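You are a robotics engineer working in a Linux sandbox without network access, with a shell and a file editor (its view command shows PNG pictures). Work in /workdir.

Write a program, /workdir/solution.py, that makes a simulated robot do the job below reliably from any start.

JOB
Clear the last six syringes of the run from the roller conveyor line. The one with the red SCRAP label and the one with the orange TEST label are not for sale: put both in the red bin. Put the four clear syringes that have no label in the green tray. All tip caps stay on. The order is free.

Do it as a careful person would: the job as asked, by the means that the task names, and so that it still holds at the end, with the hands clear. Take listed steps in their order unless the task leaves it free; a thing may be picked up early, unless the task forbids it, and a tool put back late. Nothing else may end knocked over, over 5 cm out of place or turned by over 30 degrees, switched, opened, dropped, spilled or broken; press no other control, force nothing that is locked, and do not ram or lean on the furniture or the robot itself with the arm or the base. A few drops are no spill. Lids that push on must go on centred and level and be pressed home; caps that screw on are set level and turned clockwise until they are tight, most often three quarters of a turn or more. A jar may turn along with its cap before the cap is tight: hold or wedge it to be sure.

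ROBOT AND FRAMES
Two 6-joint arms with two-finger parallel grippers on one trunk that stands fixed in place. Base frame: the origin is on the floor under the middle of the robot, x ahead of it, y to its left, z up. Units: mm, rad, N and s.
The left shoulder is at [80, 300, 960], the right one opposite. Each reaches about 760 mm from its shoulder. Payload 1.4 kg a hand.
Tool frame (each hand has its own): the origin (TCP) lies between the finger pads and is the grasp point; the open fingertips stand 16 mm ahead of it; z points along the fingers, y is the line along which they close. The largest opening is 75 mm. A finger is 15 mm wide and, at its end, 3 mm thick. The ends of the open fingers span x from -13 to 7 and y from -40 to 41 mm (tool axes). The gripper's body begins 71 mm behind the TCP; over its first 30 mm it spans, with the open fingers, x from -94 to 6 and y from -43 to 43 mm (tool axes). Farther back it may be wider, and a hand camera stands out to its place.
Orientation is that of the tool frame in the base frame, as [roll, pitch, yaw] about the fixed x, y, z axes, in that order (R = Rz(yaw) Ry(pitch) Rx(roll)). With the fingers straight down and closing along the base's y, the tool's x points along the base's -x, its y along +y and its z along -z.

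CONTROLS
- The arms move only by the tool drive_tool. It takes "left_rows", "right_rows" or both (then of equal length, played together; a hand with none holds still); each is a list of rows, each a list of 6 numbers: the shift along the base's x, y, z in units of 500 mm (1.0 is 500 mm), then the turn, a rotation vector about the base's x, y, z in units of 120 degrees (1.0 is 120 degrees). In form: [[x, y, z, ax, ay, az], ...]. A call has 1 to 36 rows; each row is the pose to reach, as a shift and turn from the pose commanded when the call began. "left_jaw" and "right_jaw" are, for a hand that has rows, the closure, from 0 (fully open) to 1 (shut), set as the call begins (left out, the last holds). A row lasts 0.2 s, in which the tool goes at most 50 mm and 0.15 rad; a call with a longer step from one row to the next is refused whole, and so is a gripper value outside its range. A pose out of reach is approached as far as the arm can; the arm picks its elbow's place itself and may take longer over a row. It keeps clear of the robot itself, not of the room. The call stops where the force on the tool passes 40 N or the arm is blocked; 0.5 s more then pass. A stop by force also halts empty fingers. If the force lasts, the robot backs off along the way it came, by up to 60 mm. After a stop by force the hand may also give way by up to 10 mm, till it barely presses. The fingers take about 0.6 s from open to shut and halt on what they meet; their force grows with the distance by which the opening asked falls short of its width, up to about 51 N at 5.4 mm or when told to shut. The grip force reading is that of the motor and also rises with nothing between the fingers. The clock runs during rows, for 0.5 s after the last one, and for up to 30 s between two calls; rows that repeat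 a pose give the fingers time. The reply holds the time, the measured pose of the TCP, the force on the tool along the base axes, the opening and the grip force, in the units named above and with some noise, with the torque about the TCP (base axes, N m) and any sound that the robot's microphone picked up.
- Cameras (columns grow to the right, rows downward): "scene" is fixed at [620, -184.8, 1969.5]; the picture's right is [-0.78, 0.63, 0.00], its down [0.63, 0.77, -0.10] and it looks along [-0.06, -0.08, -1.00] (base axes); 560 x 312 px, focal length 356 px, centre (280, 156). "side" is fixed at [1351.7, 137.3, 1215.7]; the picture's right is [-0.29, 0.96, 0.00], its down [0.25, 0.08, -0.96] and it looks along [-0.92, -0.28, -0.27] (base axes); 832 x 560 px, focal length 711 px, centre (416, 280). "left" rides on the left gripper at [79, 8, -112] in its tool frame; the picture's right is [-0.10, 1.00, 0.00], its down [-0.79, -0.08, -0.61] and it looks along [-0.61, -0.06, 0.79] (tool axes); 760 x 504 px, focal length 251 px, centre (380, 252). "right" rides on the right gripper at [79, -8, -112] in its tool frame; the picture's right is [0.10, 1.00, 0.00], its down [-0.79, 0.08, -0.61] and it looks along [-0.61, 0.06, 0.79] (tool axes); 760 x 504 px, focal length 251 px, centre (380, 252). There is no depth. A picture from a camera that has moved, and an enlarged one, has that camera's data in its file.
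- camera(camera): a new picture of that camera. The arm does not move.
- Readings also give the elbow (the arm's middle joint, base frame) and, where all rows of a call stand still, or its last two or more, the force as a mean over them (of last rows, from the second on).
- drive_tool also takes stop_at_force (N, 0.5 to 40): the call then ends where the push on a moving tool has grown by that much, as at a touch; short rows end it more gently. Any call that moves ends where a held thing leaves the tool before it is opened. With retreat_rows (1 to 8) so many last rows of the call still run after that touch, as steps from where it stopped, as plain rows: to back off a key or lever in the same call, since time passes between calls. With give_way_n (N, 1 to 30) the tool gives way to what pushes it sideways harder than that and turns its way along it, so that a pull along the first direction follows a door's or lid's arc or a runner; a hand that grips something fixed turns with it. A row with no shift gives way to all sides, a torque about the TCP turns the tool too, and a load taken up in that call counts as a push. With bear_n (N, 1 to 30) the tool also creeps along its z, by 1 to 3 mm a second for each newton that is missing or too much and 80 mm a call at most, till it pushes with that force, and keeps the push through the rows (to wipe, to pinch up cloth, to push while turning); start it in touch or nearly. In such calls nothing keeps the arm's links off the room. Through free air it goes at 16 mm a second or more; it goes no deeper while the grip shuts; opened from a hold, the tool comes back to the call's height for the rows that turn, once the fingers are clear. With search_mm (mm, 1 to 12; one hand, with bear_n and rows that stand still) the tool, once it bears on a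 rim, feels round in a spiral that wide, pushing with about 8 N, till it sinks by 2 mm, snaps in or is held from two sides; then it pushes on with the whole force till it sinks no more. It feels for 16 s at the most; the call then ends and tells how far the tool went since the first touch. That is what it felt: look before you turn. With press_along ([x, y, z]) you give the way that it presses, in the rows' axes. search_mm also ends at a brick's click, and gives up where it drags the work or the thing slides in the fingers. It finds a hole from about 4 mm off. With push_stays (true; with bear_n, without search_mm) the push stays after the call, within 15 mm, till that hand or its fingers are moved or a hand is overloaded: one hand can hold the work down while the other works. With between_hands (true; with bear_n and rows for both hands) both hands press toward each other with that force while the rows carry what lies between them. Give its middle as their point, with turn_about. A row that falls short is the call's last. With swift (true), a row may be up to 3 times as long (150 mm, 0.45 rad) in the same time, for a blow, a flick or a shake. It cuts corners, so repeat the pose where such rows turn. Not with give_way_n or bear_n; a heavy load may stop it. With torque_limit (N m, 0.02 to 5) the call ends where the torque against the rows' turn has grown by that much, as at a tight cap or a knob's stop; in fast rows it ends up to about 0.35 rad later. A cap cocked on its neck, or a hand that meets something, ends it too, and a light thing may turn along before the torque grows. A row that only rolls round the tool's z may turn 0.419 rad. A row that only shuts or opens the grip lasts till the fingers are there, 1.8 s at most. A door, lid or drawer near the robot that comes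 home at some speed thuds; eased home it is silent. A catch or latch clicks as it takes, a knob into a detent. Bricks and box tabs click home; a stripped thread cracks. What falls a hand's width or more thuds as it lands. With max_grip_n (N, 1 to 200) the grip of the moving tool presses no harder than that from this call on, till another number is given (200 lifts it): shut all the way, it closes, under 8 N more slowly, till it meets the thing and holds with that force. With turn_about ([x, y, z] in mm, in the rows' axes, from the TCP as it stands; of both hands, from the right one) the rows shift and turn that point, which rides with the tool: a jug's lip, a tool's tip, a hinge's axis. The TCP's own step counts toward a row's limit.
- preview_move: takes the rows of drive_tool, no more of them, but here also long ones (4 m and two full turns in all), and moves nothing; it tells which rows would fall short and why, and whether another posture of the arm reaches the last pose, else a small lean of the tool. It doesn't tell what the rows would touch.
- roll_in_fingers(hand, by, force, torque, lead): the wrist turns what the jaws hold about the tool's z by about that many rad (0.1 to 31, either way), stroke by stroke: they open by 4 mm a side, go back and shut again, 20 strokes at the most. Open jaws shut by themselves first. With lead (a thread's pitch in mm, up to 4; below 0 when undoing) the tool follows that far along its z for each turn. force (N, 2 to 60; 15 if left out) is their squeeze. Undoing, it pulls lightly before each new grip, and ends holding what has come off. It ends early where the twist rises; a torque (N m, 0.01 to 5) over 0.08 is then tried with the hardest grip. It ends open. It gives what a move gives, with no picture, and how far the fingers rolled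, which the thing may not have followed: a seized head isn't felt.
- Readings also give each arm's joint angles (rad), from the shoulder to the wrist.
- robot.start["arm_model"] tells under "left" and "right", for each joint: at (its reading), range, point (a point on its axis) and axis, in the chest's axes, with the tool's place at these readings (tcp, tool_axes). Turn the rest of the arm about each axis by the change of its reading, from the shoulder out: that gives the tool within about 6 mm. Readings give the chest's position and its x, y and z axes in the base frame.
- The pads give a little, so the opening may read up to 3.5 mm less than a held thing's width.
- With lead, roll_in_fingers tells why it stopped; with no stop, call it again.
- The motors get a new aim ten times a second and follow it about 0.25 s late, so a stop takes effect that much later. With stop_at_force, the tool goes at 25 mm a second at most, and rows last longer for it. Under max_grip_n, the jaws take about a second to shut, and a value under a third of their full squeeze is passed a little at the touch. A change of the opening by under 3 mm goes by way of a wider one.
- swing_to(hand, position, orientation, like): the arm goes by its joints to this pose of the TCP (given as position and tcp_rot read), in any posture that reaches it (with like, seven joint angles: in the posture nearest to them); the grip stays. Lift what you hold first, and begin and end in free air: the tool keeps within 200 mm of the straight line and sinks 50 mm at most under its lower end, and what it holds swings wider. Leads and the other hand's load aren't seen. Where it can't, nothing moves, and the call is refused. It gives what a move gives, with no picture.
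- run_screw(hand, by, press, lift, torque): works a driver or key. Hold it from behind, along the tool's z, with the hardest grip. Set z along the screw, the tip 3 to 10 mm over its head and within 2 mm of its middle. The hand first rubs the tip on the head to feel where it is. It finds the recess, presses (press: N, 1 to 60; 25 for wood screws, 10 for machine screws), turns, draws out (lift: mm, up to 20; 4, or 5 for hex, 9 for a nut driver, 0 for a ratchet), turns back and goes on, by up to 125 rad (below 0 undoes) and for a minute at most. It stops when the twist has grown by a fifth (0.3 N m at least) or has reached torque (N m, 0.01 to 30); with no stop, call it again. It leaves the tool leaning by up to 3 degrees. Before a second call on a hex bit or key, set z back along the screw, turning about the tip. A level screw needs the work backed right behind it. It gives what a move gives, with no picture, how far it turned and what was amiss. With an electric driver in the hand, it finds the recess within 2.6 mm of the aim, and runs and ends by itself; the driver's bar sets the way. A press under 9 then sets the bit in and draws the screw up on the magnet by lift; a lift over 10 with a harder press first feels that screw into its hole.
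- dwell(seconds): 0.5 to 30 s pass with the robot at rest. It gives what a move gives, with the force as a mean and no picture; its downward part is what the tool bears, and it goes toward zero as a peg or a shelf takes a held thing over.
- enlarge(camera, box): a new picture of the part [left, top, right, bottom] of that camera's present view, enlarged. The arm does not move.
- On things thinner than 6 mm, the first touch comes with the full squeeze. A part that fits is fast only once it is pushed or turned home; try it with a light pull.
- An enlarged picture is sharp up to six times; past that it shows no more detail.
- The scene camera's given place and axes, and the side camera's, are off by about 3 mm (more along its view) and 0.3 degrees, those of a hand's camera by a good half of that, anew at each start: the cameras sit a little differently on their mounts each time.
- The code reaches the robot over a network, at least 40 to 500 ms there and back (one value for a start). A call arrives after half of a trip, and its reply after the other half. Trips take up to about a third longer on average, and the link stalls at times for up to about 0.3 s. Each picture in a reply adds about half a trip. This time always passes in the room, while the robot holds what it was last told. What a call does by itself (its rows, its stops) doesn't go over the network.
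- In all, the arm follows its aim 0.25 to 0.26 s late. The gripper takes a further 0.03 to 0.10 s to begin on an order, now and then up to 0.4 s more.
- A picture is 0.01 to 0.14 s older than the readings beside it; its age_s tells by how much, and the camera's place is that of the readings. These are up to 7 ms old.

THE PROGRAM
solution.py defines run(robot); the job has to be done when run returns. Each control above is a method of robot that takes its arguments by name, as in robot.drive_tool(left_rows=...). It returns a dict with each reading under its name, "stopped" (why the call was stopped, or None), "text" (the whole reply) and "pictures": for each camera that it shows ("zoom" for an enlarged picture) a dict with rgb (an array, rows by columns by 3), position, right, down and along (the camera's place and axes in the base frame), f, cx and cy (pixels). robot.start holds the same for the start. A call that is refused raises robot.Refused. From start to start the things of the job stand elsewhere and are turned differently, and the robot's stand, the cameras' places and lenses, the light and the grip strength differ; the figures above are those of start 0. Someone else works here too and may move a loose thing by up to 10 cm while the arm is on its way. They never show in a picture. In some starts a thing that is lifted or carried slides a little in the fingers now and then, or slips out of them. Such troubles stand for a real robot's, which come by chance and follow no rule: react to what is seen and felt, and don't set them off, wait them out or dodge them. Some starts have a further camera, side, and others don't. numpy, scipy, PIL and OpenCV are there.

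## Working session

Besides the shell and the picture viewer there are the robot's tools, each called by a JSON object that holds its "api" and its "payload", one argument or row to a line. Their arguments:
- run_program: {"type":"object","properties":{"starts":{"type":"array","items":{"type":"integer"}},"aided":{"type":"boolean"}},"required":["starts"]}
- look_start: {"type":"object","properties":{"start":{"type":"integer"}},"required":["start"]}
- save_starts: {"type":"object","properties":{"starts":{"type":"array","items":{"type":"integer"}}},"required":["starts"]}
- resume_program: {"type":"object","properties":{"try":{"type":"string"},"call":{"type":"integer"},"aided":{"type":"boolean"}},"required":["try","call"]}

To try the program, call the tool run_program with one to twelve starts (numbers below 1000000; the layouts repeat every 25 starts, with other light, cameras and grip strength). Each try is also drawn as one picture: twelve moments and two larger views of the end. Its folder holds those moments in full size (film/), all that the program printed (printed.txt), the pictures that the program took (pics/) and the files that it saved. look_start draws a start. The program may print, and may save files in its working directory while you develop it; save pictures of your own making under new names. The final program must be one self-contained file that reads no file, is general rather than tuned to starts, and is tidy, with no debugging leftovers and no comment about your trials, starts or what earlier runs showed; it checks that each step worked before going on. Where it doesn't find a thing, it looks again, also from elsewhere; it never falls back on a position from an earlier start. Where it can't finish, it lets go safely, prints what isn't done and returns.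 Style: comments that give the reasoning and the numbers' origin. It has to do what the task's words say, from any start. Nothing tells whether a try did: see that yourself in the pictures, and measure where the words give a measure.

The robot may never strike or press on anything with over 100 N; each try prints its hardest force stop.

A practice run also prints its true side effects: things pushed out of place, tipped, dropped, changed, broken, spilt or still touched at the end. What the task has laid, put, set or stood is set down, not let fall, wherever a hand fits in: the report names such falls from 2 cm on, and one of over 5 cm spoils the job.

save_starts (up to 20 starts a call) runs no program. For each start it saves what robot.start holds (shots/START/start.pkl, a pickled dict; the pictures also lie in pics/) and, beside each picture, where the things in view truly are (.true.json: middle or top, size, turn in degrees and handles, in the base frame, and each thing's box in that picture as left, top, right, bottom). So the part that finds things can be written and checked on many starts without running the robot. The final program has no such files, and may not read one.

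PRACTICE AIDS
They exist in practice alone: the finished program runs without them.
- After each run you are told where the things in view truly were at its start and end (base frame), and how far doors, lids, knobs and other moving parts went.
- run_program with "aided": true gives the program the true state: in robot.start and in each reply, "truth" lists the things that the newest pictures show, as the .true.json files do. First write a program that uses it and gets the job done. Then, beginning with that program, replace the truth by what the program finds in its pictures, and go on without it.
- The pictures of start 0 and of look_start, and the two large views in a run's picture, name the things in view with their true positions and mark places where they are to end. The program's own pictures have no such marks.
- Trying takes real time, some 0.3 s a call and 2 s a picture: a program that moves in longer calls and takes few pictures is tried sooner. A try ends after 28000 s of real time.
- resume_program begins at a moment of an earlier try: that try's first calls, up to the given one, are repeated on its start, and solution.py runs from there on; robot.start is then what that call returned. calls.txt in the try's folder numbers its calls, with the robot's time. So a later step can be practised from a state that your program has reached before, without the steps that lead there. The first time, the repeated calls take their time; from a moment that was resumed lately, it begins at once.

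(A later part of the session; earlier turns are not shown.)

{"api": "run_program", "payload": {
  "starts": [815921,295942,730249,557481,931696,42379,438743,732528,406919,110190,754087,276439]
}}

```text
start 815921: the program ran to its end; ended at 298 s after 211 calls; force stops 0; side effects: none; picture: runs/055_start815921/film.png
truly, at the start (base frame, mm): syringe middle [521.0, -568.0, 890.0], turned 0.0 degrees; syringe tray middle [620.0, -344.0, 870.0], turned 88.0 degrees; syringe middle [394.0, -567.0, 890.0], turned 0.0 degrees; syringe middle [331.0, -566.0, 890.0], turned 0.0 degrees; syringe middle [267.0, -567.0, 890.0], turned 0.0 degrees; test syringe middle [458.0, -563.0, 890.0], turned 180.0 degrees; reject bin middle [656.0, -164.0, 897.0], turned 91.0 degrees; scrap syringe middle [204.0, -563.0, 890.0], turned 180.0 degrees; tip cap middle [203.0, -497.0, 890.0], turned 180.0 degrees; syringe plunger middle [204.0, -584.0, 890.0], slid to -0.0 (shut 0.0, open 66.0); tip cap middle [267.0, -501.0, 891.0], turned 0.0 degrees; syringe plunger middle [267.0, -588.0, 890.0], slid to 0.0 (shut 0.0, open 66.0); tip cap middle [331.0, -500.0, 891.0], turned 0.0 degrees; syringe plunger middle [331.0, -587.0, 890.0], slid to 0.0 (shut 0.0, open 66.0); roller chain middle [346.0, -560.0, 879.0], slid to -0.0 (shut -4.0, open 36.0); tip cap middle [394.0, -501.0, 891.0], turned 0.0 degrees
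truly, at the end (base frame, mm): syringe middle [626.0, -360.0, 875.0], turned 90.0 degrees; syringe tray middle [620.0, -344.0, 870.0], turned 88.0 degrees; syringe middle [629.0, -327.0, 875.0], turned 85.0 degrees; syringe middle [634.0, -291.0, 875.0], turned -57.0 degrees; syringe middle [630.0, -390.0, 875.0], turned 89.0 degrees; test syringe middle [674.0, -156.0, 875.0], turned -87.0 degrees; reject bin middle [656.0, -164.0, 897.0], turned 91.0 degrees; scrap syringe middle [672.0, -193.0, 875.0], turned -84.0 degrees; tip cap middle [568.0, -290.0, 872.0], turned -56.0 degrees; tip cap middle [608.0, -157.0, 872.0], turned -87.0 degrees; tip cap middle [606.0, -200.0, 872.0], turned -84.0 degrees; tip cap middle [563.0, -325.0, 872.0], turned 85.0 degrees
truly, parts that move: syringe plunger slides from 0 (shut) to 66 (open) mm: -0 at the start, -0 to -0 on the way, 0 at the end; roller chain slides from -4 (shut) to 36 (open) mm: -0 at the start, -0 to -0 on the way, -0 at the end; speed dial turns from 0 (shut) to 100 (open) degrees: 50 at the start, 50 to 50 on the way, 50 at the end; conveyor emergency stop slides from 0 (shut) to 8 (open) mm: 0 at the start, 0 to 0 on the way, 0 at the end; line main switch turns from 0 (shut) to 90 (open) degrees: 90 at the start, 90 to 90 on the way, 90 at the end
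Done: 4 of 4 syringes seen in the green tray.
Done: 2 of 2 syringes seen in the red bin.

start 295942: the program ran to its end; ended at 369 s after 205 calls; force stops 0; side effects: none; picture: runs/055_start295942/film.png
truly, at the start (base frame, mm): syringe middle [521.0, -568.0, 890.0], turned 0.0 degrees; syringe tray middle [640.0, -359.0, 870.0], turned 88.0 degrees; syringe middle [394.0, -567.0, 890.0], turned 0.0 degrees; syringe middle [331.0, -566.0, 890.0], turned 0.0 degrees; syringe middle [267.0, -567.0, 890.0], turned 0.0 degrees; test syringe middle [458.0, -563.0, 890.0], turned 180.0 degrees; reject bin middle [635.0, -175.0, 897.0], turned 90.0 degrees; scrap syringe middle [204.0, -563.0, 890.0], turned 180.0 degrees; syringe plunger middle [204.0, -584.0, 890.0], slid to -0.0 (shut 0.0, open 66.0); tip cap middle [203.0, -497.0, 890.0], turned 180.0 degrees; tip cap middle [267.0, -501.0, 891.0], turned 0.0 degrees; syringe plunger middle [267.0, -588.0, 890.0], slid to 0.0 (shut 0.0, open 66.0); tip cap middle [331.0, -500.0, 891.0], turned 0.0 degrees; syringe plunger middle [331.0, -587.0, 890.0], slid to 0.0 (shut 0.0, open 66.0); roller chain middle [346.0, -560.0, 879.0], slid to -0.0 (shut -4.0, open 36.0); tip cap middle [394.0, -501.0, 891.0], turned 0.0 degrees
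truly, at the end (base frame, mm): syringe middle [646.0, -376.0, 875.0], turned 88.0 degrees; syringe tray middle [640.0, -359.0, 870.0], turned 88.0 degrees; syringe middle [650.0, -342.0, 875.0], turned 85.0 degrees; syringe middle [650.0, -311.0, 875.0], turned 86.0 degrees; syringe middle [647.0, -412.0, 875.0], turned 89.0 degrees; test syringe middle [641.0, -188.0, 875.0], turned -90.0 degrees; reject bin middle [635.0, -175.0, 897.0], turned 90.0 degrees; scrap syringe middle [647.0, -149.0, 875.0], turned -89.0 degrees; tip cap middle [581.0, -150.0, 872.0], turned -89.0 degrees; tip cap middle [576.0, -183.0, 872.0], turned -90.0 degrees
truly, parts that move: syringe plunger slides from 0 (shut) to 66 (open) mm: -0 at the start, -0 to -0 on the way, 0 at the end; roller chain slides from -4 (shut) to 36 (open) mm: -0 at the start, -0 to -0 on the way, -0 at the end; speed dial turns from 0 (shut) to 100 (open) degrees: 50 at the start, 50 to 50 on the way, 50 at the end; conveyor emergency stop slides from 0 (shut) to 8 (open) mm: 0 at the start, 0 to 0 on the way, 0 at the end
Done: 4 of 4 syringes seen in the green tray.
Done: 2 of 2 syringes seen in the red bin.

start 730249: the program ran to its end; ended at 294 s after 217 calls; force stops 0; side effects: none; picture: runs/055_start730249/film.png
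truly, at the start (base frame, mm): syringe middle [521.0, -568.0, 890.0], turned 0.0 degrees; syringe tray middle [626.0, -359.0, 870.0], turned -93.0 degrees; syringe middle [394.0, -567.0, 890.0], turned 0.0 degrees; syringe middle [331.0, -566.0, 890.0], turned 0.0 degrees; syringe middle [267.0, -567.0, 890.0], turned 0.0 degrees; test syringe middle [458.0, -563.0, 890.0], turned 180.0 degrees; reject bin middle [621.0, -175.0, 897.0], turned -88.0 degrees; scrap syringe middle [204.0, -563.0, 890.0], turned 180.0 degrees; syringe plunger middle [204.0, -584.0, 890.0], slid to -0.0 (shut 0.0, open 66.0); tip cap middle [203.0, -497.0, 890.0], turned 180.0 degrees; tip cap middle [267.0, -501.0, 891.0], turned 0.0 degrees; syringe plunger middle [267.0, -588.0, 890.0], slid to 0.0 (shut 0.0, open 66.0); tip cap middle [331.0, -500.0, 891.0], turned 0.0 degrees; syringe plunger middle [331.0, -587.0, 890.0], slid to 0.0 (shut 0.0, open 66.0); roller chain middle [346.0, -560.0, 879.0], slid to -0.0 (shut -4.0, open 36.0); tip cap middle [394.0, -501.0, 891.0], turned 0.0 degrees
truly, at the end (base frame, mm): syringe middle [634.0, -372.0, 875.0], turned 87.0 degrees; syringe tray middle [626.0, -359.0, 870.0], turned -93.0 degrees; syringe middle [635.0, -343.0, 875.0], turned 84.0 degrees; syringe middle [639.0, -312.0, 875.0], turned 83.0 degrees; syringe middle [635.0, -405.0, 875.0], turned 88.0 degrees; test syringe middle [630.0, -165.0, 875.0], turned -84.0 degrees; reject bin middle [621.0, -176.0, 897.0], turned -88.0 degrees; scrap syringe middle [637.0, -206.0, 875.0], turned -88.0 degrees; tip cap middle [564.0, -168.0, 872.0], turned -84.0 degrees; tip cap middle [571.0, -209.0, 872.0], turned -88.0 degrees; tip cap middle [573.0, -307.0, 872.0],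 turned 83.0 degrees; tip cap middle [570.0, -340.0, 872.0], turned 84.0 degrees
truly, parts that move: syringe plunger slides from 0 (shut) to 66 (open) mm: -0 at the start, -0 to -0 on the way, 0 at the end; roller chain slides from -4 (shut) to 36 (open) mm: -0 at the start, -0 to -0 on the way, -0 at the end; speed dial turns from 0 (shut) to 100 (open) degrees: 50 at the start, 50 to 50 on the way, 50 at the end; conveyor emergency stop slides from 0 (shut) to 8 (open) mm: 0 at the start, 0 to 0 on the way, 0 at the end
Done: 4 of 4 syringes seen in the green tray.
Done: 2 of 2 syringes seen in the red bin.

start 557481: the program ran to its end; ended at 291 s after 209 calls; force stops 0; side effects: none; picture: runs/055_start557481/film.png
truly, at the start (base frame, mm): syringe middle [471.0, -568.0, 890.0], turned 0.0 degrees; syringe tray middle [568.0, -341.0, 870.0], turned 2.0 degrees; syringe middle [344.0, -567.0, 890.0], turned 0.0 degrees; syringe middle [281.0, -566.0, 890.0], turned 0.0 degrees; syringe middle [217.0, -567.0, 890.0], turned 0.0 degrees; test syringe middle [408.0, -563.0, 890.0], turned 180.0 degrees; reject bin middle [585.0, -175.0, 897.0], turned 90.0 degrees; scrap syringe middle [154.0, -563.0, 890.0], turned 180.0 degrees; tip cap middle [153.0, -497.0, 890.0], turned 180.0 degrees; syringe plunger middle [154.0, -584.0, 890.0], slid to -0.0 (shut 0.0, open 66.0); tip cap middle [217.0, -501.0, 891.0], turned 0.0 degrees; syringe plunger middle [217.0, -588.0, 890.0], slid to 0.0 (shut 0.0, open 66.0); tip cap middle [281.0, -500.0, 891.0], turned 0.0 degrees; syringe plunger middle [281.0, -587.0, 890.0], slid to 0.0 (shut 0.0, open 66.0); roller chain middle [296.0, -560.0, 879.0], slid to -0.0 (shut -4.0, open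 36.0); tip cap middle [344.0, -501.0, 891.0], turned 0.0 degrees
truly, at the end (base frame, mm): syringe middle [553.0, -350.0, 875.0], turned 3.0 degrees; syringe tray middle [568.0, -341.0, 870.0], turned 2.0 degrees; syringe middle [523.0, -352.0, 875.0], turned -2.0 degrees; syringe middle [584.0, -334.0, 875.0], turned 166.0 degrees; syringe middle [622.0, -351.0, 875.0], turned 4.0 degrees; test syringe middle [601.0, -152.0, 875.0], turned -90.0 degrees; reject bin middle [585.0, -175.0, 897.0], turned 90.0 degrees; scrap syringe middle [598.0, -193.0, 875.0], turned -98.0 degrees; tip cap middle [535.0, -151.0, 872.0], turned -90.0 degrees; tip cap middle [533.0, -183.0, 872.0], turned -98.0 degrees; tip cap middle [520.0, -286.0, 872.0], turned -2.0 degrees; tip cap middle [551.0, -284.0, 872.0], turned 3.0 degrees; syringe plunger middle [524.0, -373.0, 876.0], slid to 0.0 (shut 0.0, open 66.0); sponge middle [680.0, -20.0, 876.0]; syringe plunger middle [622.0, -153.0, 876.0], slid to -0.0 (shut 0.0, open 66.0); syringe plunger middle [619.0, -196.0, 876.0], slid to -0.0 (shut 0.0, open 66.0)
truly, parts that move: syringe plunger slides from 0 (shut) to 66 (open) mm: -0 at the start, -0 to -0 on the way, -0 at the end; roller chain slides from -4 (shut) to 36 (open) mm: -0 at the start, -0 to -0 on the way, -0 at the end; speed dial turns from 0 (shut) to 100 (open) degrees: 50 at the start, 50 to 50 on the way, 50 at the end; conveyor emergency stop slides from 0 (shut) to 8 (open) mm: 0 at the start, 0 to 0 on the way, 0 at the end
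Done: 4 of 4 syringes seen in the green tray.
Done: 2 of 2 syringes seen in the red bin.

start 931696: the program ran to its end; ended at 289 s after 202 calls; force stops 0; side effects: none; picture: runs/055_start931696/film.png
truly, at the start (base frame, mm): syringe middle [521.0, -568.0, 890.0], turned 0.0 degrees; syringe tray middle [620.0, -344.0, 870.0], turned 88.0 degrees; syringe middle [394.0, -567.0, 890.0], turned 0.0 degrees; syringe middle [331.0, -566.0, 890.0], turned 0.0 degrees; syringe middle [267.0, -567.0, 890.0], turned 0.0 degrees; test syringe middle [458.0, -563.0, 890.0], turned 180.0 degrees; reject bin middle [656.0, -164.0, 897.0], turned 91.0 degrees; scrap syringe middle [204.0, -563.0, 890.0], turned 180.0 degrees; tip cap middle [203.0, -497.0, 890.0], turned 180.0 degrees; syringe plunger middle [204.0, -584.0, 890.0], slid to -0.0 (shut 0.0, open 66.0); tip cap middle [267.0, -501.0, 891.0], turned 0.0 degrees; syringe plunger middle [267.0, -588.0, 890.0], slid to 0.0 (shut 0.0, open 66.0); tip cap middle [331.0, -500.0, 891.0], turned 0.0 degrees; syringe plunger middle [331.0, -587.0, 890.0], slid to 0.0 (shut 0.0, open 66.0); roller chain middle [346.0, -560.0, 879.0], slid to -0.0 (shut -4.0, open 36.0); tip cap middle [394.0, -501.0, 891.0], turned 0.0 degrees
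truly, at the end (base frame, mm): syringe middle [628.0, -362.0, 875.0], turned 90.0 degrees; syringe tray middle [620.0, -344.0, 870.0], turned 88.0 degrees; syringe middle [629.0, -323.0, 875.0], turned 80.0 degrees; syringe middle [627.0, -392.0, 875.0], turned 80.0 degrees; syringe middle [630.0, -292.0, 875.0], turned 90.0 degrees; test syringe middle [672.0, -151.0, 875.0], turned -88.0 degrees; reject bin middle [656.0, -164.0, 897.0], turned 91.0 degrees; scrap syringe middle [676.0, -211.0, 875.0], turned -81.0 degrees; tip cap middle [606.0, -152.0, 872.0], turned -88.0 degrees; tip cap middle [564.0, -293.0, 872.0], turned 90.0 degrees; tip cap middle [563.0, -321.0, 872.0], turned 80.0 degrees; tip cap middle [610.0, -215.0, 872.0], turned -81.0 degrees
truly, parts that move: syringe plunger slides from 0 (shut) to 66 (open) mm: -0 at the start, -0 to -0 on the way, -0 at the end; roller chain slides from -4 (shut) to 36 (open) mm: -0 at the start, -0 to -0 on the way, -0 at the end; speed dial turns from 0 (shut) to 100 (open) degrees: 50 at the start, 50 to 50 on the way, 50 at the end; conveyor emergency stop slides from 0 (shut) to 8 (open) mm: 0 at the start, 0 to 0 on the way, 0 at the end; line main switch turns from 0 (shut) to 90 (open) degrees: 90 at the start, 90 to 90 on the way, 90 at the end
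Done: 4 of 4 syringes seen in the green tray.
Done: 2 of 2 syringes seen in the red bin.

start 42379: the program ran to its end; ended at 328 s after 224 calls; force stops 0; side effects: none; picture: runs/055_start42379/film.png
truly, at the start (base frame, mm): syringe middle [521.0, -568.0, 890.0], turned 0.0 degrees; syringe tray middle [616.0, -343.0, 872.0], turned 68.0 degrees; syringe middle [394.0, -567.0, 890.0], turned 0.0 degrees; syringe middle [331.0, -566.0, 890.0], turned 0.0 degrees; syringe middle [267.0, -567.0, 890.0], turned 0.0 degrees; test syringe middle [458.0, -563.0, 890.0], turned 180.0 degrees; reject bin middle [704.0, -154.0, 897.0], turned 92.0 degrees; scrap syringe middle [204.0, -563.0, 890.0], turned 180.0 degrees; syringe plunger middle [204.0, -584.0, 890.0], slid to -0.0 (shut 0.0, open 66.0); tip cap middle [203.0, -497.0, 890.0], turned 180.0 degrees; tip cap middle [267.0, -501.0, 891.0], turned 0.0 degrees; syringe plunger middle [267.0, -588.0, 890.0], slid to 0.0 (shut 0.0, open 66.0); tip cap middle [331.0, -500.0, 891.0], turned 0.0 degrees; syringe plunger middle [331.0, -587.0, 890.0], slid to 0.0 (shut 0.0, open 66.0); roller chain middle [346.0, -560.0, 879.0], slid to -0.0 (shut -4.0, open 36.0); tip cap middle [394.0, -501.0, 891.0], turned 0.0 degrees
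truly, at the end (base frame, mm): syringe middle [633.0, -326.0, 876.0], turned 67.0 degrees; syringe tray middle [616.0, -343.0, 872.0], turned 68.0 degrees; syringe middle [621.0, -358.0, 877.0], turned -41.0 degrees; syringe middle [606.0, -388.0, 878.0], turned 55.0 degrees; syringe middle [642.0, -303.0, 875.0], turned 71.0 degrees; test syringe middle [714.0, -129.0, 875.0], turned -83.0 degrees; reject bin middle [704.0, -154.0, 897.0], turned 92.0 degrees; scrap syringe middle [710.0, -158.0, 875.0], turned -92.0 degrees; tip cap middle [581.0, -280.0, 873.0], turned 71.0 degrees; tip cap middle [572.0, -300.0, 873.0], turned 67.0 degrees; tip cap middle [559.0, -336.0, 874.0], turned -41.0 degrees; tip cap middle [545.0, -363.0, 875.0], turned 54.0 degrees
truly, parts that move: syringe plunger slides from 0 (shut) to 66 (open) mm: -0 at the start, -0 to -0 on the way, -0 at the end; roller chain slides from -4 (shut) to 36 (open) mm: -0 at the start, -0 to -0 on the way, -0 at the end; speed dial turns from 0 (shut) to 100 (open) degrees: 50 at the start, 50 to 50 on the way, 50 at the end; conveyor emergency stop slides from 0 (shut) to 8 (open) mm: 0 at the start, 0 to 0 on the way, 0 at the end
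Done: 4 of 4 syringes seen in the green tray.
Done: 2 of 2 syringes seen in the red bin.

start 438743: the program ran to its end; ended at 344 s after 238 calls; force stops 0; side effects: none; picture: runs/055_start438743/film.png
truly, at the start (base frame, mm): syringe middle [521.0, -568.0, 890.0], turned 0.0 degrees; syringe tray middle [616.0, -362.0, 872.0], turned 80.0 degrees; syringe middle [394.0, -567.0, 890.0], turned 0.0 degrees; syringe middle [331.0, -566.0, 890.0], turned 0.0 degrees; syringe middle [267.0, -567.0, 890.0], turned 0.0 degrees; test syringe middle [458.0, -563.0, 890.0], turned 180.0 degrees; reject bin middle [635.0, -175.0, 897.0], turned 90.0 degrees; scrap syringe middle [204.0, -563.0, 890.0], turned 180.0 degrees; syringe plunger middle [204.0, -584.0, 890.0], slid to -0.0 (shut 0.0, open 66.0); tip cap middle [203.0, -497.0, 890.0], turned 180.0 degrees; syringe plunger middle [267.0, -588.0, 890.0], slid to 0.0 (shut 0.0, open 66.0); tip cap middle [267.0, -501.0, 891.0], turned 0.0 degrees; syringe plunger middle [331.0, -587.0, 890.0], slid to 0.0 (shut 0.0, open 66.0); tip cap middle [331.0, -500.0, 891.0], turned 0.0 degrees; roller chain middle [346.0, -560.0, 879.0], slid to -0.0 (shut -4.0, open 36.0); syringe plunger middle [394.0, -588.0, 890.0], slid to -0.0 (shut 0.0, open 66.0)
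truly, at the end (base frame, mm): syringe middle [632.0, -341.0, 876.0], turned 81.0 degrees; syringe tray middle [616.0, -362.0, 872.0], turned 80.0 degrees; syringe middle [624.0, -374.0, 877.0], turned 76.0 degrees; syringe middle [618.0, -408.0, 878.0], turned 72.0 degrees; syringe middle [640.0, -309.0, 875.0], turned 78.0 degrees; test syringe middle [651.0, -146.0, 875.0], turned -85.0 degrees; reject bin middle [635.0, -175.0, 897.0], turned 90.0 degrees; scrap syringe middle [652.0, -182.0, 875.0], turned -103.0 degrees; tip cap middle [585.0, -149.0, 872.0], turned -85.0 degrees; tip cap middle [588.0, -167.0, 872.0], turned -103.0 degrees; tip cap middle [575.0, -295.0, 873.0], turned 78.0 degrees; tip cap middle [567.0, -330.0, 873.0], turned 81.0 degrees
truly, parts that move: syringe plunger slides from 0 (shut) to 66 (open) mm: -0 at the start, -0 to -0 on the way, -0 at the end; roller chain slides from -4 (shut) to 36 (open) mm: -0 at the start, -0 to -0 on the way, -0 at the end; conveyor emergency stop slides from 0 (shut) to 8 (open) mm: 0 at the start, 0 to 0 on the way, 0 at the end; speed dial turns from 0 (shut) to 100 (open) degrees: 50 at the start, 50 to 50 on the way, 50 at the end
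Backing off, since the red bin does not look as expected.
Done: 4 of 4 syringes seen in the green tray.
Done: 2 of 2 syringes seen in the red bin.

start 732528: the program ran to its end; ended at 352 s after 213 calls; force stops 0; side effects: none; picture: runs/055_start732528/film.png
truly, at the start (base frame, mm): syringe middle [521.0, -568.0, 890.0], turned 0.0 degrees; syringe tray middle [622.0, -354.0, 872.0], turned -80.0 degrees; syringe middle [394.0, -567.0, 890.0], turned 0.0 degrees; syringe middle [331.0, -566.0, 890.0], turned 0.0 degrees; syringe middle [267.0, -567.0, 890.0], turned 0.0 degrees; test syringe middle [458.0, -563.0, 890.0], turned 180.0 degrees; reject bin middle [614.0, -161.0, 897.0], turned -86.0 degrees; scrap syringe middle [204.0, -563.0, 890.0], turned 180.0 degrees; tip cap middle [203.0, -497.0, 890.0], turned 180.0 degrees; syringe plunger middle [204.0, -584.0, 890.0], slid to -0.0 (shut 0.0, open 66.0); tip cap middle [267.0, -501.0, 891.0], turned 0.0 degrees; syringe plunger middle [267.0, -588.0, 890.0], slid to 0.0 (shut 0.0, open 66.0); tip cap middle [331.0, -500.0, 891.0], turned 0.0 degrees; syringe plunger middle [331.0, -587.0, 890.0], slid to 0.0 (shut 0.0, open 66.0); roller chain middle [346.0, -560.0, 879.0], slid to -0.0 (shut -4.0, open 36.0); tip cap middle [394.0, -501.0, 891.0], turned 0.0 degrees
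truly, at the end (base frame, mm): syringe middle [635.0, -363.0, 877.0], turned 101.0 degrees; syringe tray middle [622.0, -354.0, 872.0], turned -80.0 degrees; syringe middle [627.0, -330.0, 876.0], turned 94.0 degrees; syringe middle [641.0, -396.0, 877.0], turned 94.0 degrees; syringe middle [624.0, -299.0, 875.0], turned 100.0 degrees; test syringe middle [630.0, -154.0, 875.0], turned -81.0 degrees; reject bin middle [614.0, -161.0, 897.0], turned -85.0 degrees; scrap syringe middle [630.0, -189.0, 875.0], turned -86.0 degrees; tip cap middle [564.0, -158.0, 872.0], turned -81.0 degrees; tip cap middle [564.0, -194.0, 872.0], turned -86.0 degrees; tip cap middle [559.0, -312.0, 873.0], turned 100.0 degrees; tip cap middle [563.0, -344.0, 874.0], turned 94.0 degrees
truly, parts that move: syringe plunger slides from 0 (shut) to 66 (open) mm: -0 at the start, -0 to -0 on the way, -0 at the end; roller chain slides from -4 (shut) to 36 (open) mm: -0 at the start, -0 to -0 on the way, -0 at the end; speed dial turns from 0 (shut) to 100 (open) degrees: 50 at the start, 50 to 50 on the way, 50 at the end; conveyor emergency stop slides from 0 (shut) to 8 (open) mm: 0 at the start, 0 to 0 on the way, 0 at the end
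Done: 4 of 4 syringes seen in the green tray.
Done: 2 of 2 syringes seen in the red bin.

start 406919: the program ran to its end; ended at 351 s after 216 calls; force stops 0; side effects: none; picture: runs/055_start406919/film.png
truly, at the start (base frame, mm): syringe middle [521.0, -568.0, 890.0], turned 0.0 degrees; syringe tray middle [633.0, -363.0, 870.0], turned -90.0 degrees; syringe middle [394.0, -567.0, 890.0], turned 0.0 degrees; syringe middle [331.0, -566.0, 890.0], turned 0.0 degrees; syringe middle [267.0, -567.0, 890.0], turned 0.0 degrees; test syringe middle [458.0, -563.0, 890.0], turned 180.0 degrees; reject bin middle [616.0, -176.0, 897.0], turned -83.0 degrees; scrap syringe middle [204.0, -563.0, 890.0], turned 180.0 degrees; tip cap middle [203.0, -497.0, 890.0], turned 180.0 degrees; syringe plunger middle [204.0, -584.0, 890.0], slid to -0.0 (shut 0.0, open 66.0); tip cap middle [267.0, -501.0, 891.0], turned 0.0 degrees; syringe plunger middle [267.0, -588.0, 890.0], slid to 0.0 (shut 0.0, open 66.0); tip cap middle [331.0, -500.0, 891.0], turned 0.0 degrees; syringe plunger middle [331.0, -587.0, 890.0], slid to 0.0 (shut 0.0, open 66.0); roller chain middle [346.0, -560.0, 879.0], slid to -0.0 (shut -4.0, open 36.0); tip cap middle [394.0, -501.0, 891.0], turned 0.0 degrees
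truly, at the end (base frame, mm): syringe middle [643.0, -378.0, 875.0], turned 91.0 degrees; syringe tray middle [633.0, -363.0, 870.0], turned -90.0 degrees; syringe middle [644.0, -347.0, 875.0], turned 88.0 degrees; syringe middle [641.0, -315.0, 875.0], turned 87.0 degrees; syringe middle [642.0, -417.0, 875.0], turned 91.0 degrees; test syringe middle [628.0, -174.0, 875.0], turned -78.0 degrees; reject bin middle [616.0, -176.0, 897.0], turned -83.0 degrees; scrap syringe middle [623.0, -131.0, 875.0], turned -83.0 degrees; tip cap middle [557.0, -140.0, 872.0], turned -83.0 degrees; tip cap middle [563.0, -188.0, 872.0], turned -78.0 degrees; tip cap middle [575.0, -315.0, 872.0], turned 87.0 degrees
truly, parts that move: syringe plunger slides from 0 (shut) to 66 (open) mm: -0 at the start, -0 to -0 on the way, -0 at the end; roller chain slides from -4 (shut) to 36 (open) mm: -0 at the start, -0 to -0 on the way, -0 at the end; speed dial turns from 0 (shut) to 100 (open) degrees: 50 at the start, 50 to 50 on the way, 50 at the end; conveyor emergency stop slides from 0 (shut) to 8 (open) mm: 0 at the start, 0 to 0 on the way, 0 at the end
Done: 4 of 4 syringes seen in the green tray.
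Done: 2 of 2 syringes seen in the red bin.

start 110190: the program ran to its end; ended at 302 s after 222 calls; force stops 0; side effects: none; picture: runs/055_start110190/film.png
truly, at the start (base frame, mm): syringe middle [471.0, -568.0, 890.0], turned 0.0 degrees; syringe tray middle [575.0, -343.0, 870.0], turned 103.0 degrees; syringe middle [344.0, -567.0, 890.0], turned 0.0 degrees; syringe middle [281.0, -566.0, 890.0], turned 0.0 degrees; syringe middle [217.0, -567.0, 890.0], turned 0.0 degrees; test syringe middle [408.0, -563.0, 890.0], turned 180.0 degrees; reject bin middle [572.0, -168.0, 897.0], turned -96.0 degrees; scrap syringe middle [154.0, -563.0, 890.0], turned 180.0 degrees; tip cap middle [153.0, -497.0, 890.0], turned 180.0 degrees; syringe plunger middle [154.0, -584.0, 890.0], slid to -0.0 (shut 0.0, open 66.0); tip cap middle [217.0, -501.0, 891.0], turned 0.0 degrees; syringe plunger middle [217.0, -588.0, 890.0], slid to 0.0 (shut 0.0, open 66.0); tip cap middle [281.0, -500.0, 891.0], turned 0.0 degrees; syringe plunger middle [281.0, -587.0, 890.0], slid to 0.0 (shut 0.0, open 66.0); roller chain middle [296.0, -560.0, 879.0], slid to -0.0 (shut -4.0, open 36.0); tip cap middle [344.0, -501.0, 891.0], turned 0.0 degrees
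truly, at the end (base frame, mm): syringe middle [589.0, -356.0, 875.0], turned 105.0 degrees; syringe tray middle [575.0, -343.0, 870.0], turned 103.0 degrees; syringe middle [580.0, -328.0, 875.0], turned 102.0 degrees; syringe middle [595.0, -390.0, 875.0], turned 103.0 degrees; syringe middle [575.0, -294.0, 875.0], turned 103.0 degrees; test syringe middle [592.0, -141.0, 875.0], turned -89.0 degrees; reject bin middle [572.0, -168.0, 897.0], turned -96.0 degrees; scrap syringe middle [585.0, -179.0, 875.0], turned -95.0 degrees; tip cap middle [520.0, -174.0, 872.0], turned -95.0 degrees; tip cap middle [527.0, -132.0, 872.0], turned -89.0 degrees; tip cap middle [511.0, -308.0, 872.0], turned 103.0 degrees; tip cap middle [516.0, -342.0, 872.0], turned 102.0 degrees; syringe plunger middle [606.0, -181.0, 876.0], slid to -0.0 (shut 0.0, open 66.0); syringe plunger middle [613.0, -143.0, 876.0], slid to -0.0 (shut 0.0, open 66.0); sponge middle [680.0, -20.0, 876.0]; tip cap middle [525.0, -373.0, 872.0], turned 105.0 degrees
truly, parts that move: syringe plunger slides from 0 (shut) to 66 (open) mm: -0 at the start, -0 to -0 on the way, -0 at the end; roller chain slides from -4 (shut) to 36 (open) mm: -0 at the start, -0 to -0 on the way, -0 at the end; speed dial turns from 0 (shut) to 100 (open) degrees: 50 at the start, 50 to 50 on the way, 50 at the end; conveyor emergency stop slides from 0 (shut) to 8 (open) mm: 0 at the start, 0 to 0 on the way, 0 at the end
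Done: 4 of 4 syringes seen in the green tray.
Done: 2 of 2 syringes seen in the red bin.

start 754087: the program ran to its end; ended at 340 s after 204 calls; force stops 0; side effects: none; picture: runs/055_start754087/film.png
truly, at the start (base frame, mm): syringe middle [521.0, -568.0, 890.0], turned 0.0 degrees; syringe tray middle [628.0, -348.0, 872.0], turned -105.0 degrees; syringe middle [394.0, -567.0, 890.0], turned 0.0 degrees; syringe middle [331.0, -566.0, 890.0], turned 0.0 degrees; syringe middle [267.0, -567.0, 890.0], turned 0.0 degrees; test syringe middle [458.0, -563.0, 890.0], turned 180.0 degrees; reject bin middle [635.0, -175.0, 897.0], turned 90.0 degrees; scrap syringe middle [204.0, -563.0, 890.0], turned 180.0 degrees; syringe plunger middle [204.0, -584.0, 890.0], slid to -0.0 (shut 0.0, open 66.0); tip cap middle [203.0, -497.0, 890.0], turned 180.0 degrees; tip cap middle [267.0, -501.0, 891.0], turned 0.0 degrees; syringe plunger middle [267.0, -588.0, 890.0], slid to 0.0 (shut 0.0, open 66.0); tip cap middle [331.0, -500.0, 891.0], turned 0.0 degrees; syringe plunger middle [331.0, -587.0, 890.0], slid to 0.0 (shut 0.0, open 66.0); roller chain middle [346.0, -560.0, 879.0], slid to -0.0 (shut -4.0, open 36.0); tip cap middle [394.0, -501.0, 891.0], turned 0.0 degrees
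truly, at the end (base frame, mm): syringe middle [644.0, -329.0, 876.0], turned 75.0 degrees; syringe tray middle [628.0, -348.0, 872.0], turned -105.0 degrees; syringe middle [632.0, -360.0, 877.0], turned 69.0 degrees; syringe middle [623.0, -393.0, 878.0], turned 72.0 degrees; syringe middle [649.0, -295.0, 875.0], turned 73.0 degrees; test syringe middle [648.0, -150.0, 875.0], turned -87.0 degrees; reject bin middle [635.0, -175.0, 897.0], turned 90.0 degrees; scrap syringe middle [647.0, -181.0, 875.0], turned -102.0 degrees; tip cap middle [582.0, -150.0, 872.0], turned -87.0 degrees; tip cap middle [582.0, -169.0, 872.0], turned -102.0 degrees; tip cap middle [586.0, -275.0, 873.0], turned 73.0 degrees; tip cap middle [580.0, -312.0, 873.0], turned 75.0 degrees
truly, parts that move: syringe plunger slides from 0 (shut) to 66 (open) mm: -0 at the start, -0 to -0 on the way, -0 at the end; roller chain slides from -4 (shut) to 36 (open) mm: -0 at the start, -0 to -0 on the way, -0 at the end; speed dial turns from 0 (shut) to 100 (open) degrees: 50 at the start, 50 to 50 on the way, 50 at the end; conveyor emergency stop slides from 0 (shut) to 8 (open) mm: 0 at the start, 0 to 0 on the way, 0 at the end
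Done: 4 of 4 syringes seen in the green tray.
Done: 2 of 2 syringes seen in the red bin.

start 276439: the program ran to its end; ended at 323 s after 212 calls; force stops 0; side effects: none; picture: runs/055_start276439/film.png
truly, at the start (base frame, mm): syringe middle [521.0, -568.0, 890.0], turned 0.0 degrees; syringe tray middle [606.0, -355.0, 870.0], turned -85.0 degrees; syringe middle [394.0, -567.0, 890.0], turned 0.0 degrees; syringe middle [331.0, -566.0, 890.0], turned 0.0 degrees; syringe middle [267.0, -567.0, 890.0], turned 0.0 degrees; test syringe middle [458.0, -563.0, 890.0], turned 180.0 degrees; reject bin middle [605.0, -140.0, 897.0], turned -179.0 degrees; scrap syringe middle [204.0, -563.0, 890.0], turned 180.0 degrees; syringe plunger middle [204.0, -584.0, 890.0], slid to -0.0 (shut 0.0, open 66.0); tip cap middle [203.0, -497.0, 890.0], turned 180.0 degrees; tip cap middle [267.0, -501.0, 891.0], turned 0.0 degrees; syringe plunger middle [267.0, -588.0, 890.0], slid to 0.0 (shut 0.0, open 66.0); tip cap middle [331.0, -500.0, 891.0], turned 0.0 degrees; syringe plunger middle [331.0, -587.0, 890.0], slid to 0.0 (shut 0.0, open 66.0); roller chain middle [346.0, -560.0, 879.0], slid to -0.0 (shut -4.0, open 36.0); tip cap middle [394.0, -501.0, 891.0], turned 0.0 degrees
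truly, at the end (base frame, mm): syringe middle [617.0, -371.0, 875.0], turned 97.0 degrees; syringe tray middle [606.0, -355.0, 870.0], turned -85.0 degrees; syringe middle [611.0, -332.0, 875.0], turned 90.0 degrees; syringe middle [618.0, -403.0, 875.0], turned 89.0 degrees; syringe middle [614.0, -304.0, 875.0], turned 95.0 degrees; test syringe middle [635.0, -123.0, 875.0], turned 3.0 degrees; reject bin middle [605.0, -140.0, 897.0], turned -179.0 degrees; scrap syringe middle [616.0, -150.0, 875.0], turned -179.0 degrees; tip cap middle [548.0, -310.0, 872.0], turned 95.0 degrees; tip cap middle [616.0, -84.0, 872.0], turned -179.0 degrees; tip cap middle [546.0, -339.0, 872.0], turned 90.0 degrees; syringe plunger middle [616.0, -171.0, 876.0], slid to 0.0 (shut 0.0, open 66.0); syringe plunger middle [635.0, -102.0, 876.0], slid to 0.0 (shut 0.0, open 66.0)
truly, parts that move: syringe plunger slides from 0 (shut) to 66 (open) mm: -0 at the start, -0 to -0 on the way, 0 at the end; roller chain slides from -4 (shut) to 36 (open) mm: -0 at the start, -0 to -0 on the way, -0 at the end; conveyor emergency stop slides from 0 (shut) to 8 (open) mm: 0 at the start, 0 to 0 on the way, 0 at the end; speed dial turns from 0 (shut) to 100 (open) degrees: 50 at the start, 50 to 50 on the way, 50 at the end
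Done: 4 of 4 syringes seen in the green tray.
Done: 2 of 2 syringes seen in the red bin.
```

```bash
cd /workdir && d=runs/055_start438743; ls $d; ls $d/pics | grep -v json | tr '\n' ' ' | cut -c1-2600; echo; cut -c1-110 $d/calls.txt | grep -n -E 'camera' | grep -v scene | head -60
```

```text
calls.txt
film
film.png
pics
printed.txt
solution.py
000_left.png 000_right.png 000_scene.png 000_side.png 002_scene.png 003_zoom.png 004_zoom.png 005_zoom.png 006_zoom.png 007_zoom.png 008_zoom.png 009_zoom.png 010_zoom.png 011_zoom.png 014_right.png 017_right.png 023_right.png 029_right.png 032_right.png 042_scene.png 043_zoom.png 044_zoom.png 045_zoom.png 046_zoom.png 047_zoom.png 048_zoom.png 049_zoom.png 050_zoom.png 053_right.png 056_right.png 062_right.png 068_right.png 071_right.png 077_scene.png 078_zoom.png 079_zoom.png 080_zoom.png 081_zoom.png 082_zoom.png 083_zoom.png 084_zoom.png 085_zoom.png 091_right.png 094_right.png 109_scene.png 110_zoom.png 111_zoom.png 112_zoom.png 113_zoom.png 114_zoom.png 115_zoom.png 116_zoom.png 117_zoom.png 120_right.png 123_right.png 129_right.png 134_right.png 137_right.png 146_scene.png 147_zoom.png 148_zoom.png 149_zoom.png 150_zoom.png 151_zoom.png 152_zoom.png 153_zoom.png 154_zoom.png 157_right.png 160_right.png 166_right.png 170_right.png 174_right.png 183_scene.png 184_zoom.png 185_zoom.png 186_zoom.png 187_zoom.png 188_zoom.png 189_zoom.png 190_zoom.png 191_zoom.png 193_right.png 197_right.png 202_right.png 207_right.png 210_right.png 220_scene.png 221_zoom.png 222_zoom.png 223_zoom.png 224_zoom.png 225_zoom.png 226_zoom.png 227_zoom.png 228_zoom.png 230_right.png 233_right.png 239_right.png 244_right.png 247_right.png 260_scene.png 261_zoom.png 262_zoom.png 263_zoom.png 264_zoom.png 265_zoom.png 266_zoom.png 267_zoom.png 268_zoom.png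 

2:2 5.0 s camera
13:13 17.1 s camera
16:16 20.1 s camera
21:21 28.3 s camera
25:25 36.1 s camera
28:28 39.0 s camera
36:36 52.9 s camera
46:46 65.9 s camera
49:49 68.5 s camera
54:54 77.8 s camera
58:58 87.2 s camera
61:61 90.0 s camera
66:66 100.6 s camera
78:78 113.7 s camera
81:81 116.8 s camera
93:93 136.9 s camera
103:103 147.2 s camera
106:106 149.9 s camera
111:111 158.7 s camera
115:115 168.4 s camera
118:118 171.5 s camera
126:126 185.2 s camera
136:136 195.6 s camera
139:139 198.2 s camera
144:144 206.9 s camera
148:148 217.0 s camera
151:151 219.9 s camera
159:159 233.8 s camera
169:169 244.4 s camera
172:172 247.0 s camera
177:177 255.5 s camera
181:181 266.1 s camera
184:184 268.9 s camera
193:193 284.3 s camera
203:203 296.2 s camera
206:206 298.8 s camera
211:211 307.5 s camera
215:215 318.4 s camera
218:218 321.5 s camera
230:230 341.8 s camera
```

View /workdir/runs/055_start438743/film.png

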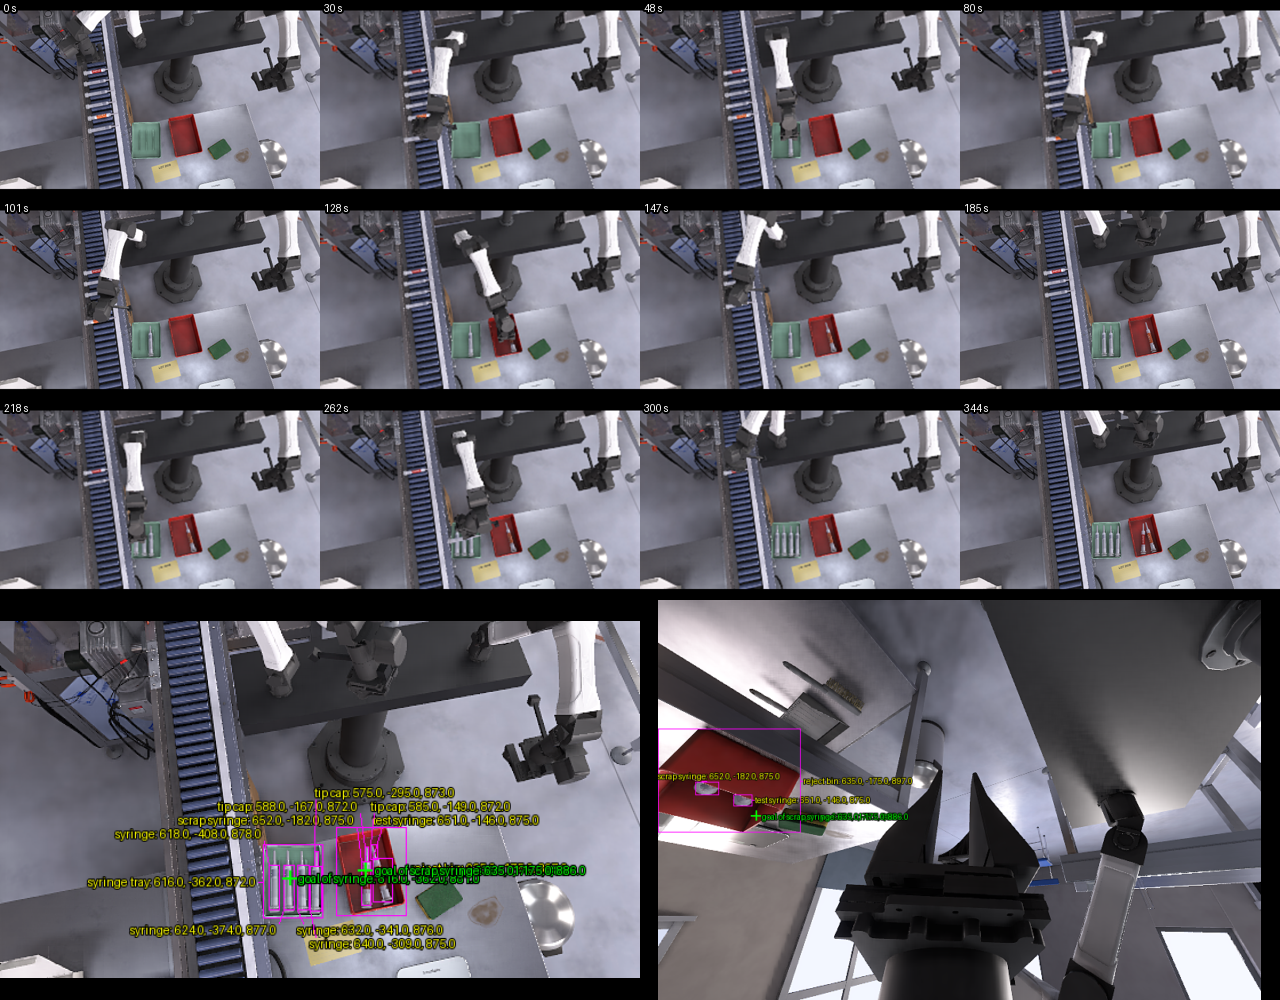

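```bash
cd /workdir && python - <<'E'
import cv2, numpy as np
d='runs/055_start438743/pics/'
ims=[cv2.imread(d+n+'_right.png') for n in ('068','071','091','094')]
for im,n in zip(ims,('068','071','091','094')): cv2.putText(im,n,(10,30),0,1,(0,255,255),2)
cv2.imwrite('view/a.png',cv2.resize(np.vstack([np.hstack(ims[:2]),np.hstack(ims[2:])]),None,fx=.8,fy=.8,interpolation=cv2.INTER_AREA))
E
```

```text
(no output)
```

View /workdir/view/a.png

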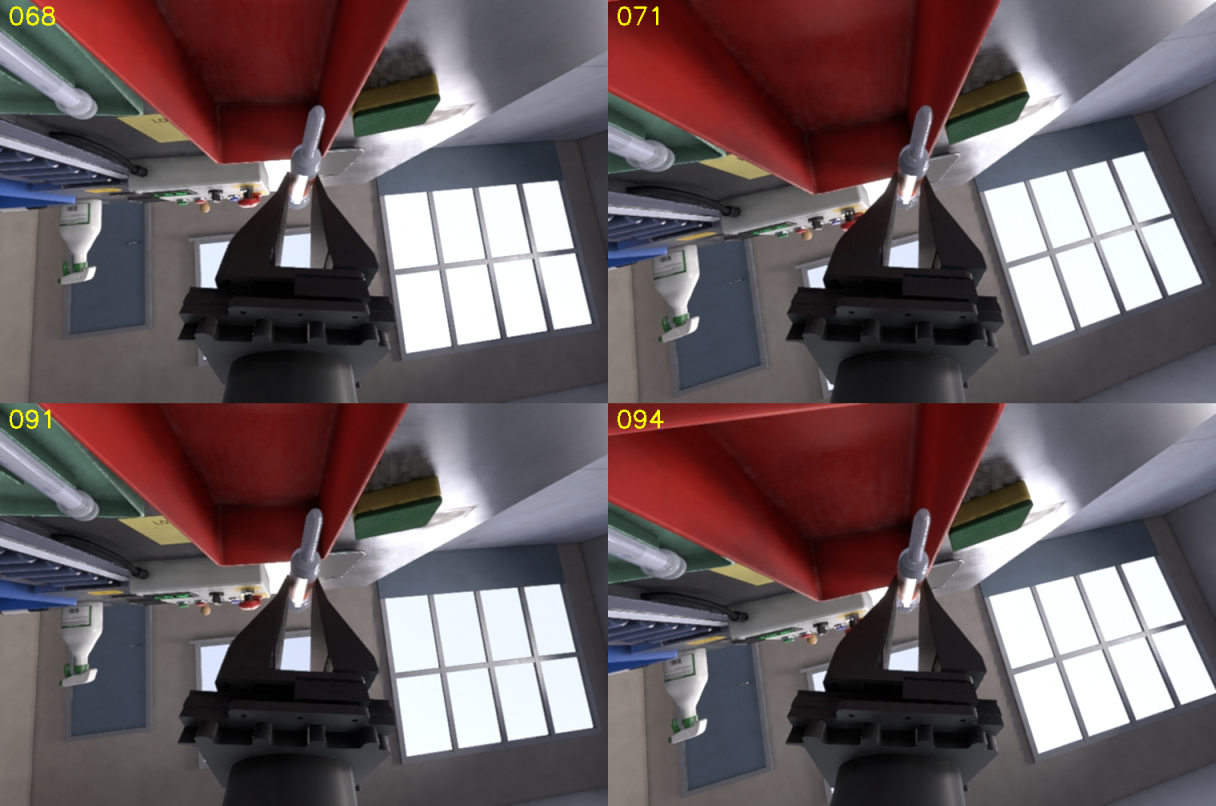

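```bash
cd /workdir && cat x_move.py; echo ------; cat t_ab_scene.py | head -70; ls view/cache | head -5; ls view/cache | wc -l
```

```text
# ---- development only: make the belief wrong, as if a thing had been moved
_pick=Job.pick; RND=np.random.default_rng(); MOVES=[0]
def pick(s,syr,pinch):
    if MOVES[0]<4 and RND.random()<0.25:
        MOVES[0]+=1; k=RND.choice([-3,-1,1,3]); syr.pose=shifted(syr.pose,s.cell.line[:3,1]*k*PITCH); note('CALL moved syringe',k)
    _pick(s,syr,pinch)
    if MOVES[0]<4 and RND.random()<0.6:
        MOVES[0]+=1; box=s.held.box; T=s.cell.boxes[box]; a=RND.uniform(0,6.28); d=RND.choice([20,34,50,70,100]); h=RND.normal(0,8)*DEG
        N=level(T[0,3]+d*np.cos(a),T[1,3]+d*np.sin(a),TABLE_Z,heading_of(T)+h); M=N@np.linalg.inv(T)
        for y in s.cell.syringes:
            if s.cell.box_round(y.pose[:3,3]) is box: y.pose=M@y.pose
        s.cell.boxes[box]=N; note('CALL moved',box.name,place_in(T,N[:3,3]).round(),round(h/DEG))
Job.pick=pick
------
"scene surveys, old against new: t_ab_scene.py spoil views(e.g. 0,4,6) [every] [old]"
from t_ab import *
K=int(sys.argv[1]); WHICH=eval(sys.argv[2]+','); EVERY=int(sys.argv[3]) if len(sys.argv)>3 else 1; foot=np.array([60,-300,919.]); BEST={}
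MODS=(OLD,NEW) if len(sys.argv)>4 else (NEW,)
def spy(M):
    f=M.fit_edges
    def g(*a,**k): F=f(*a,**k); BEST.setdefault('s',[]).append(F.support); return F
    M.fit_edges=g
spy(OLD); spy(NEW)
def one(f):
    V=list(pickle.load(open(f,'rb')).items()); out=[]
    v=NEW.View(pic(V[0][1])); ref={b.name:NEW.find_box(v,b) for b in (NEW.TRAY,NEW.BIN)}
    if any(T is None for T in ref.values()): return [(f,'noref')]
    for M in MODS:
        line=M.find_line(M.View(pic(V[0][1],K)),(ref['green tray'][:3,3]+foot)/2)
        for i in WHICH:
            if i>=len(V): continue
            v=M.View(pic(V[i][1],K)); c=M.Cell(line); row=dict(f=f[11:-4],i=i,M=M is NEW,bad=[])
            for b in (M.TRAY,M.BIN):
                BEST.clear(); T=M.find_box(v,b); row[b.name]=max(BEST.get('s',[0]))
                if T is None: row['bad'].append('no '+b.name); continue
                c.boxes[b]=T; d=np.linalg.norm((T-ref[b.name])[:2,3])
                if d>9 or abs(T[:3,0]@ref[b.name][:3,0])<.99: row['bad'].append((b.name,round(d)))
            if line is None: row['bad'].append('no line')
            if c.complete:
                S=[]
                for y in M.find_syringes(v,c,None,foot):
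                    if len(S)<6 and not any(map(y.coincides,S)): S.append(y)
                odd=[(y.pose[:3,3].round().tolist(),y.labelled) for y in S if not c.is_done(y) and not c.in_valley(y.pose)]
                if len(S)!=6 or odd or sum(y.labelled for y in S)!=2: row['bad'].append((len(S),sum(y.labelled for y in S),odd))
            out.append(row)
    return out
if __name__=='__main__':
    F=sorted(glob.glob('view/cache/*.pkl'))[::EVERY]; F+=[f for f in glob.glob('view/cache/*805185.pkl') if f not in F]
    with Pool() as p: R=sum(p.map(one,F,1),[])
    print([r for r in R if isinstance(r,tuple)]); R=[r for r in R if isinstance(r,dict)]
    for new in sorted({r['M'] for r in R}):
        Q=[r for r in R if r['M']==new]; print('NEW' if new else 'OLD',len(Q),'bad',sum(bool(r['bad']) for r in Q),*[np.percentile([r[k] for r in Q],[0,2,10,50]).round(2) for k in ('green tray','red bin')])
        for r in [r for r in Q if r['bad']][:25]: print('  ',r['f'],r['i'],str(r['bad'])[:110])
022_start302.pkl
022_start303.pkl
022_start304.pkl
022_start305.pkl
022_start308.pkl
82
```

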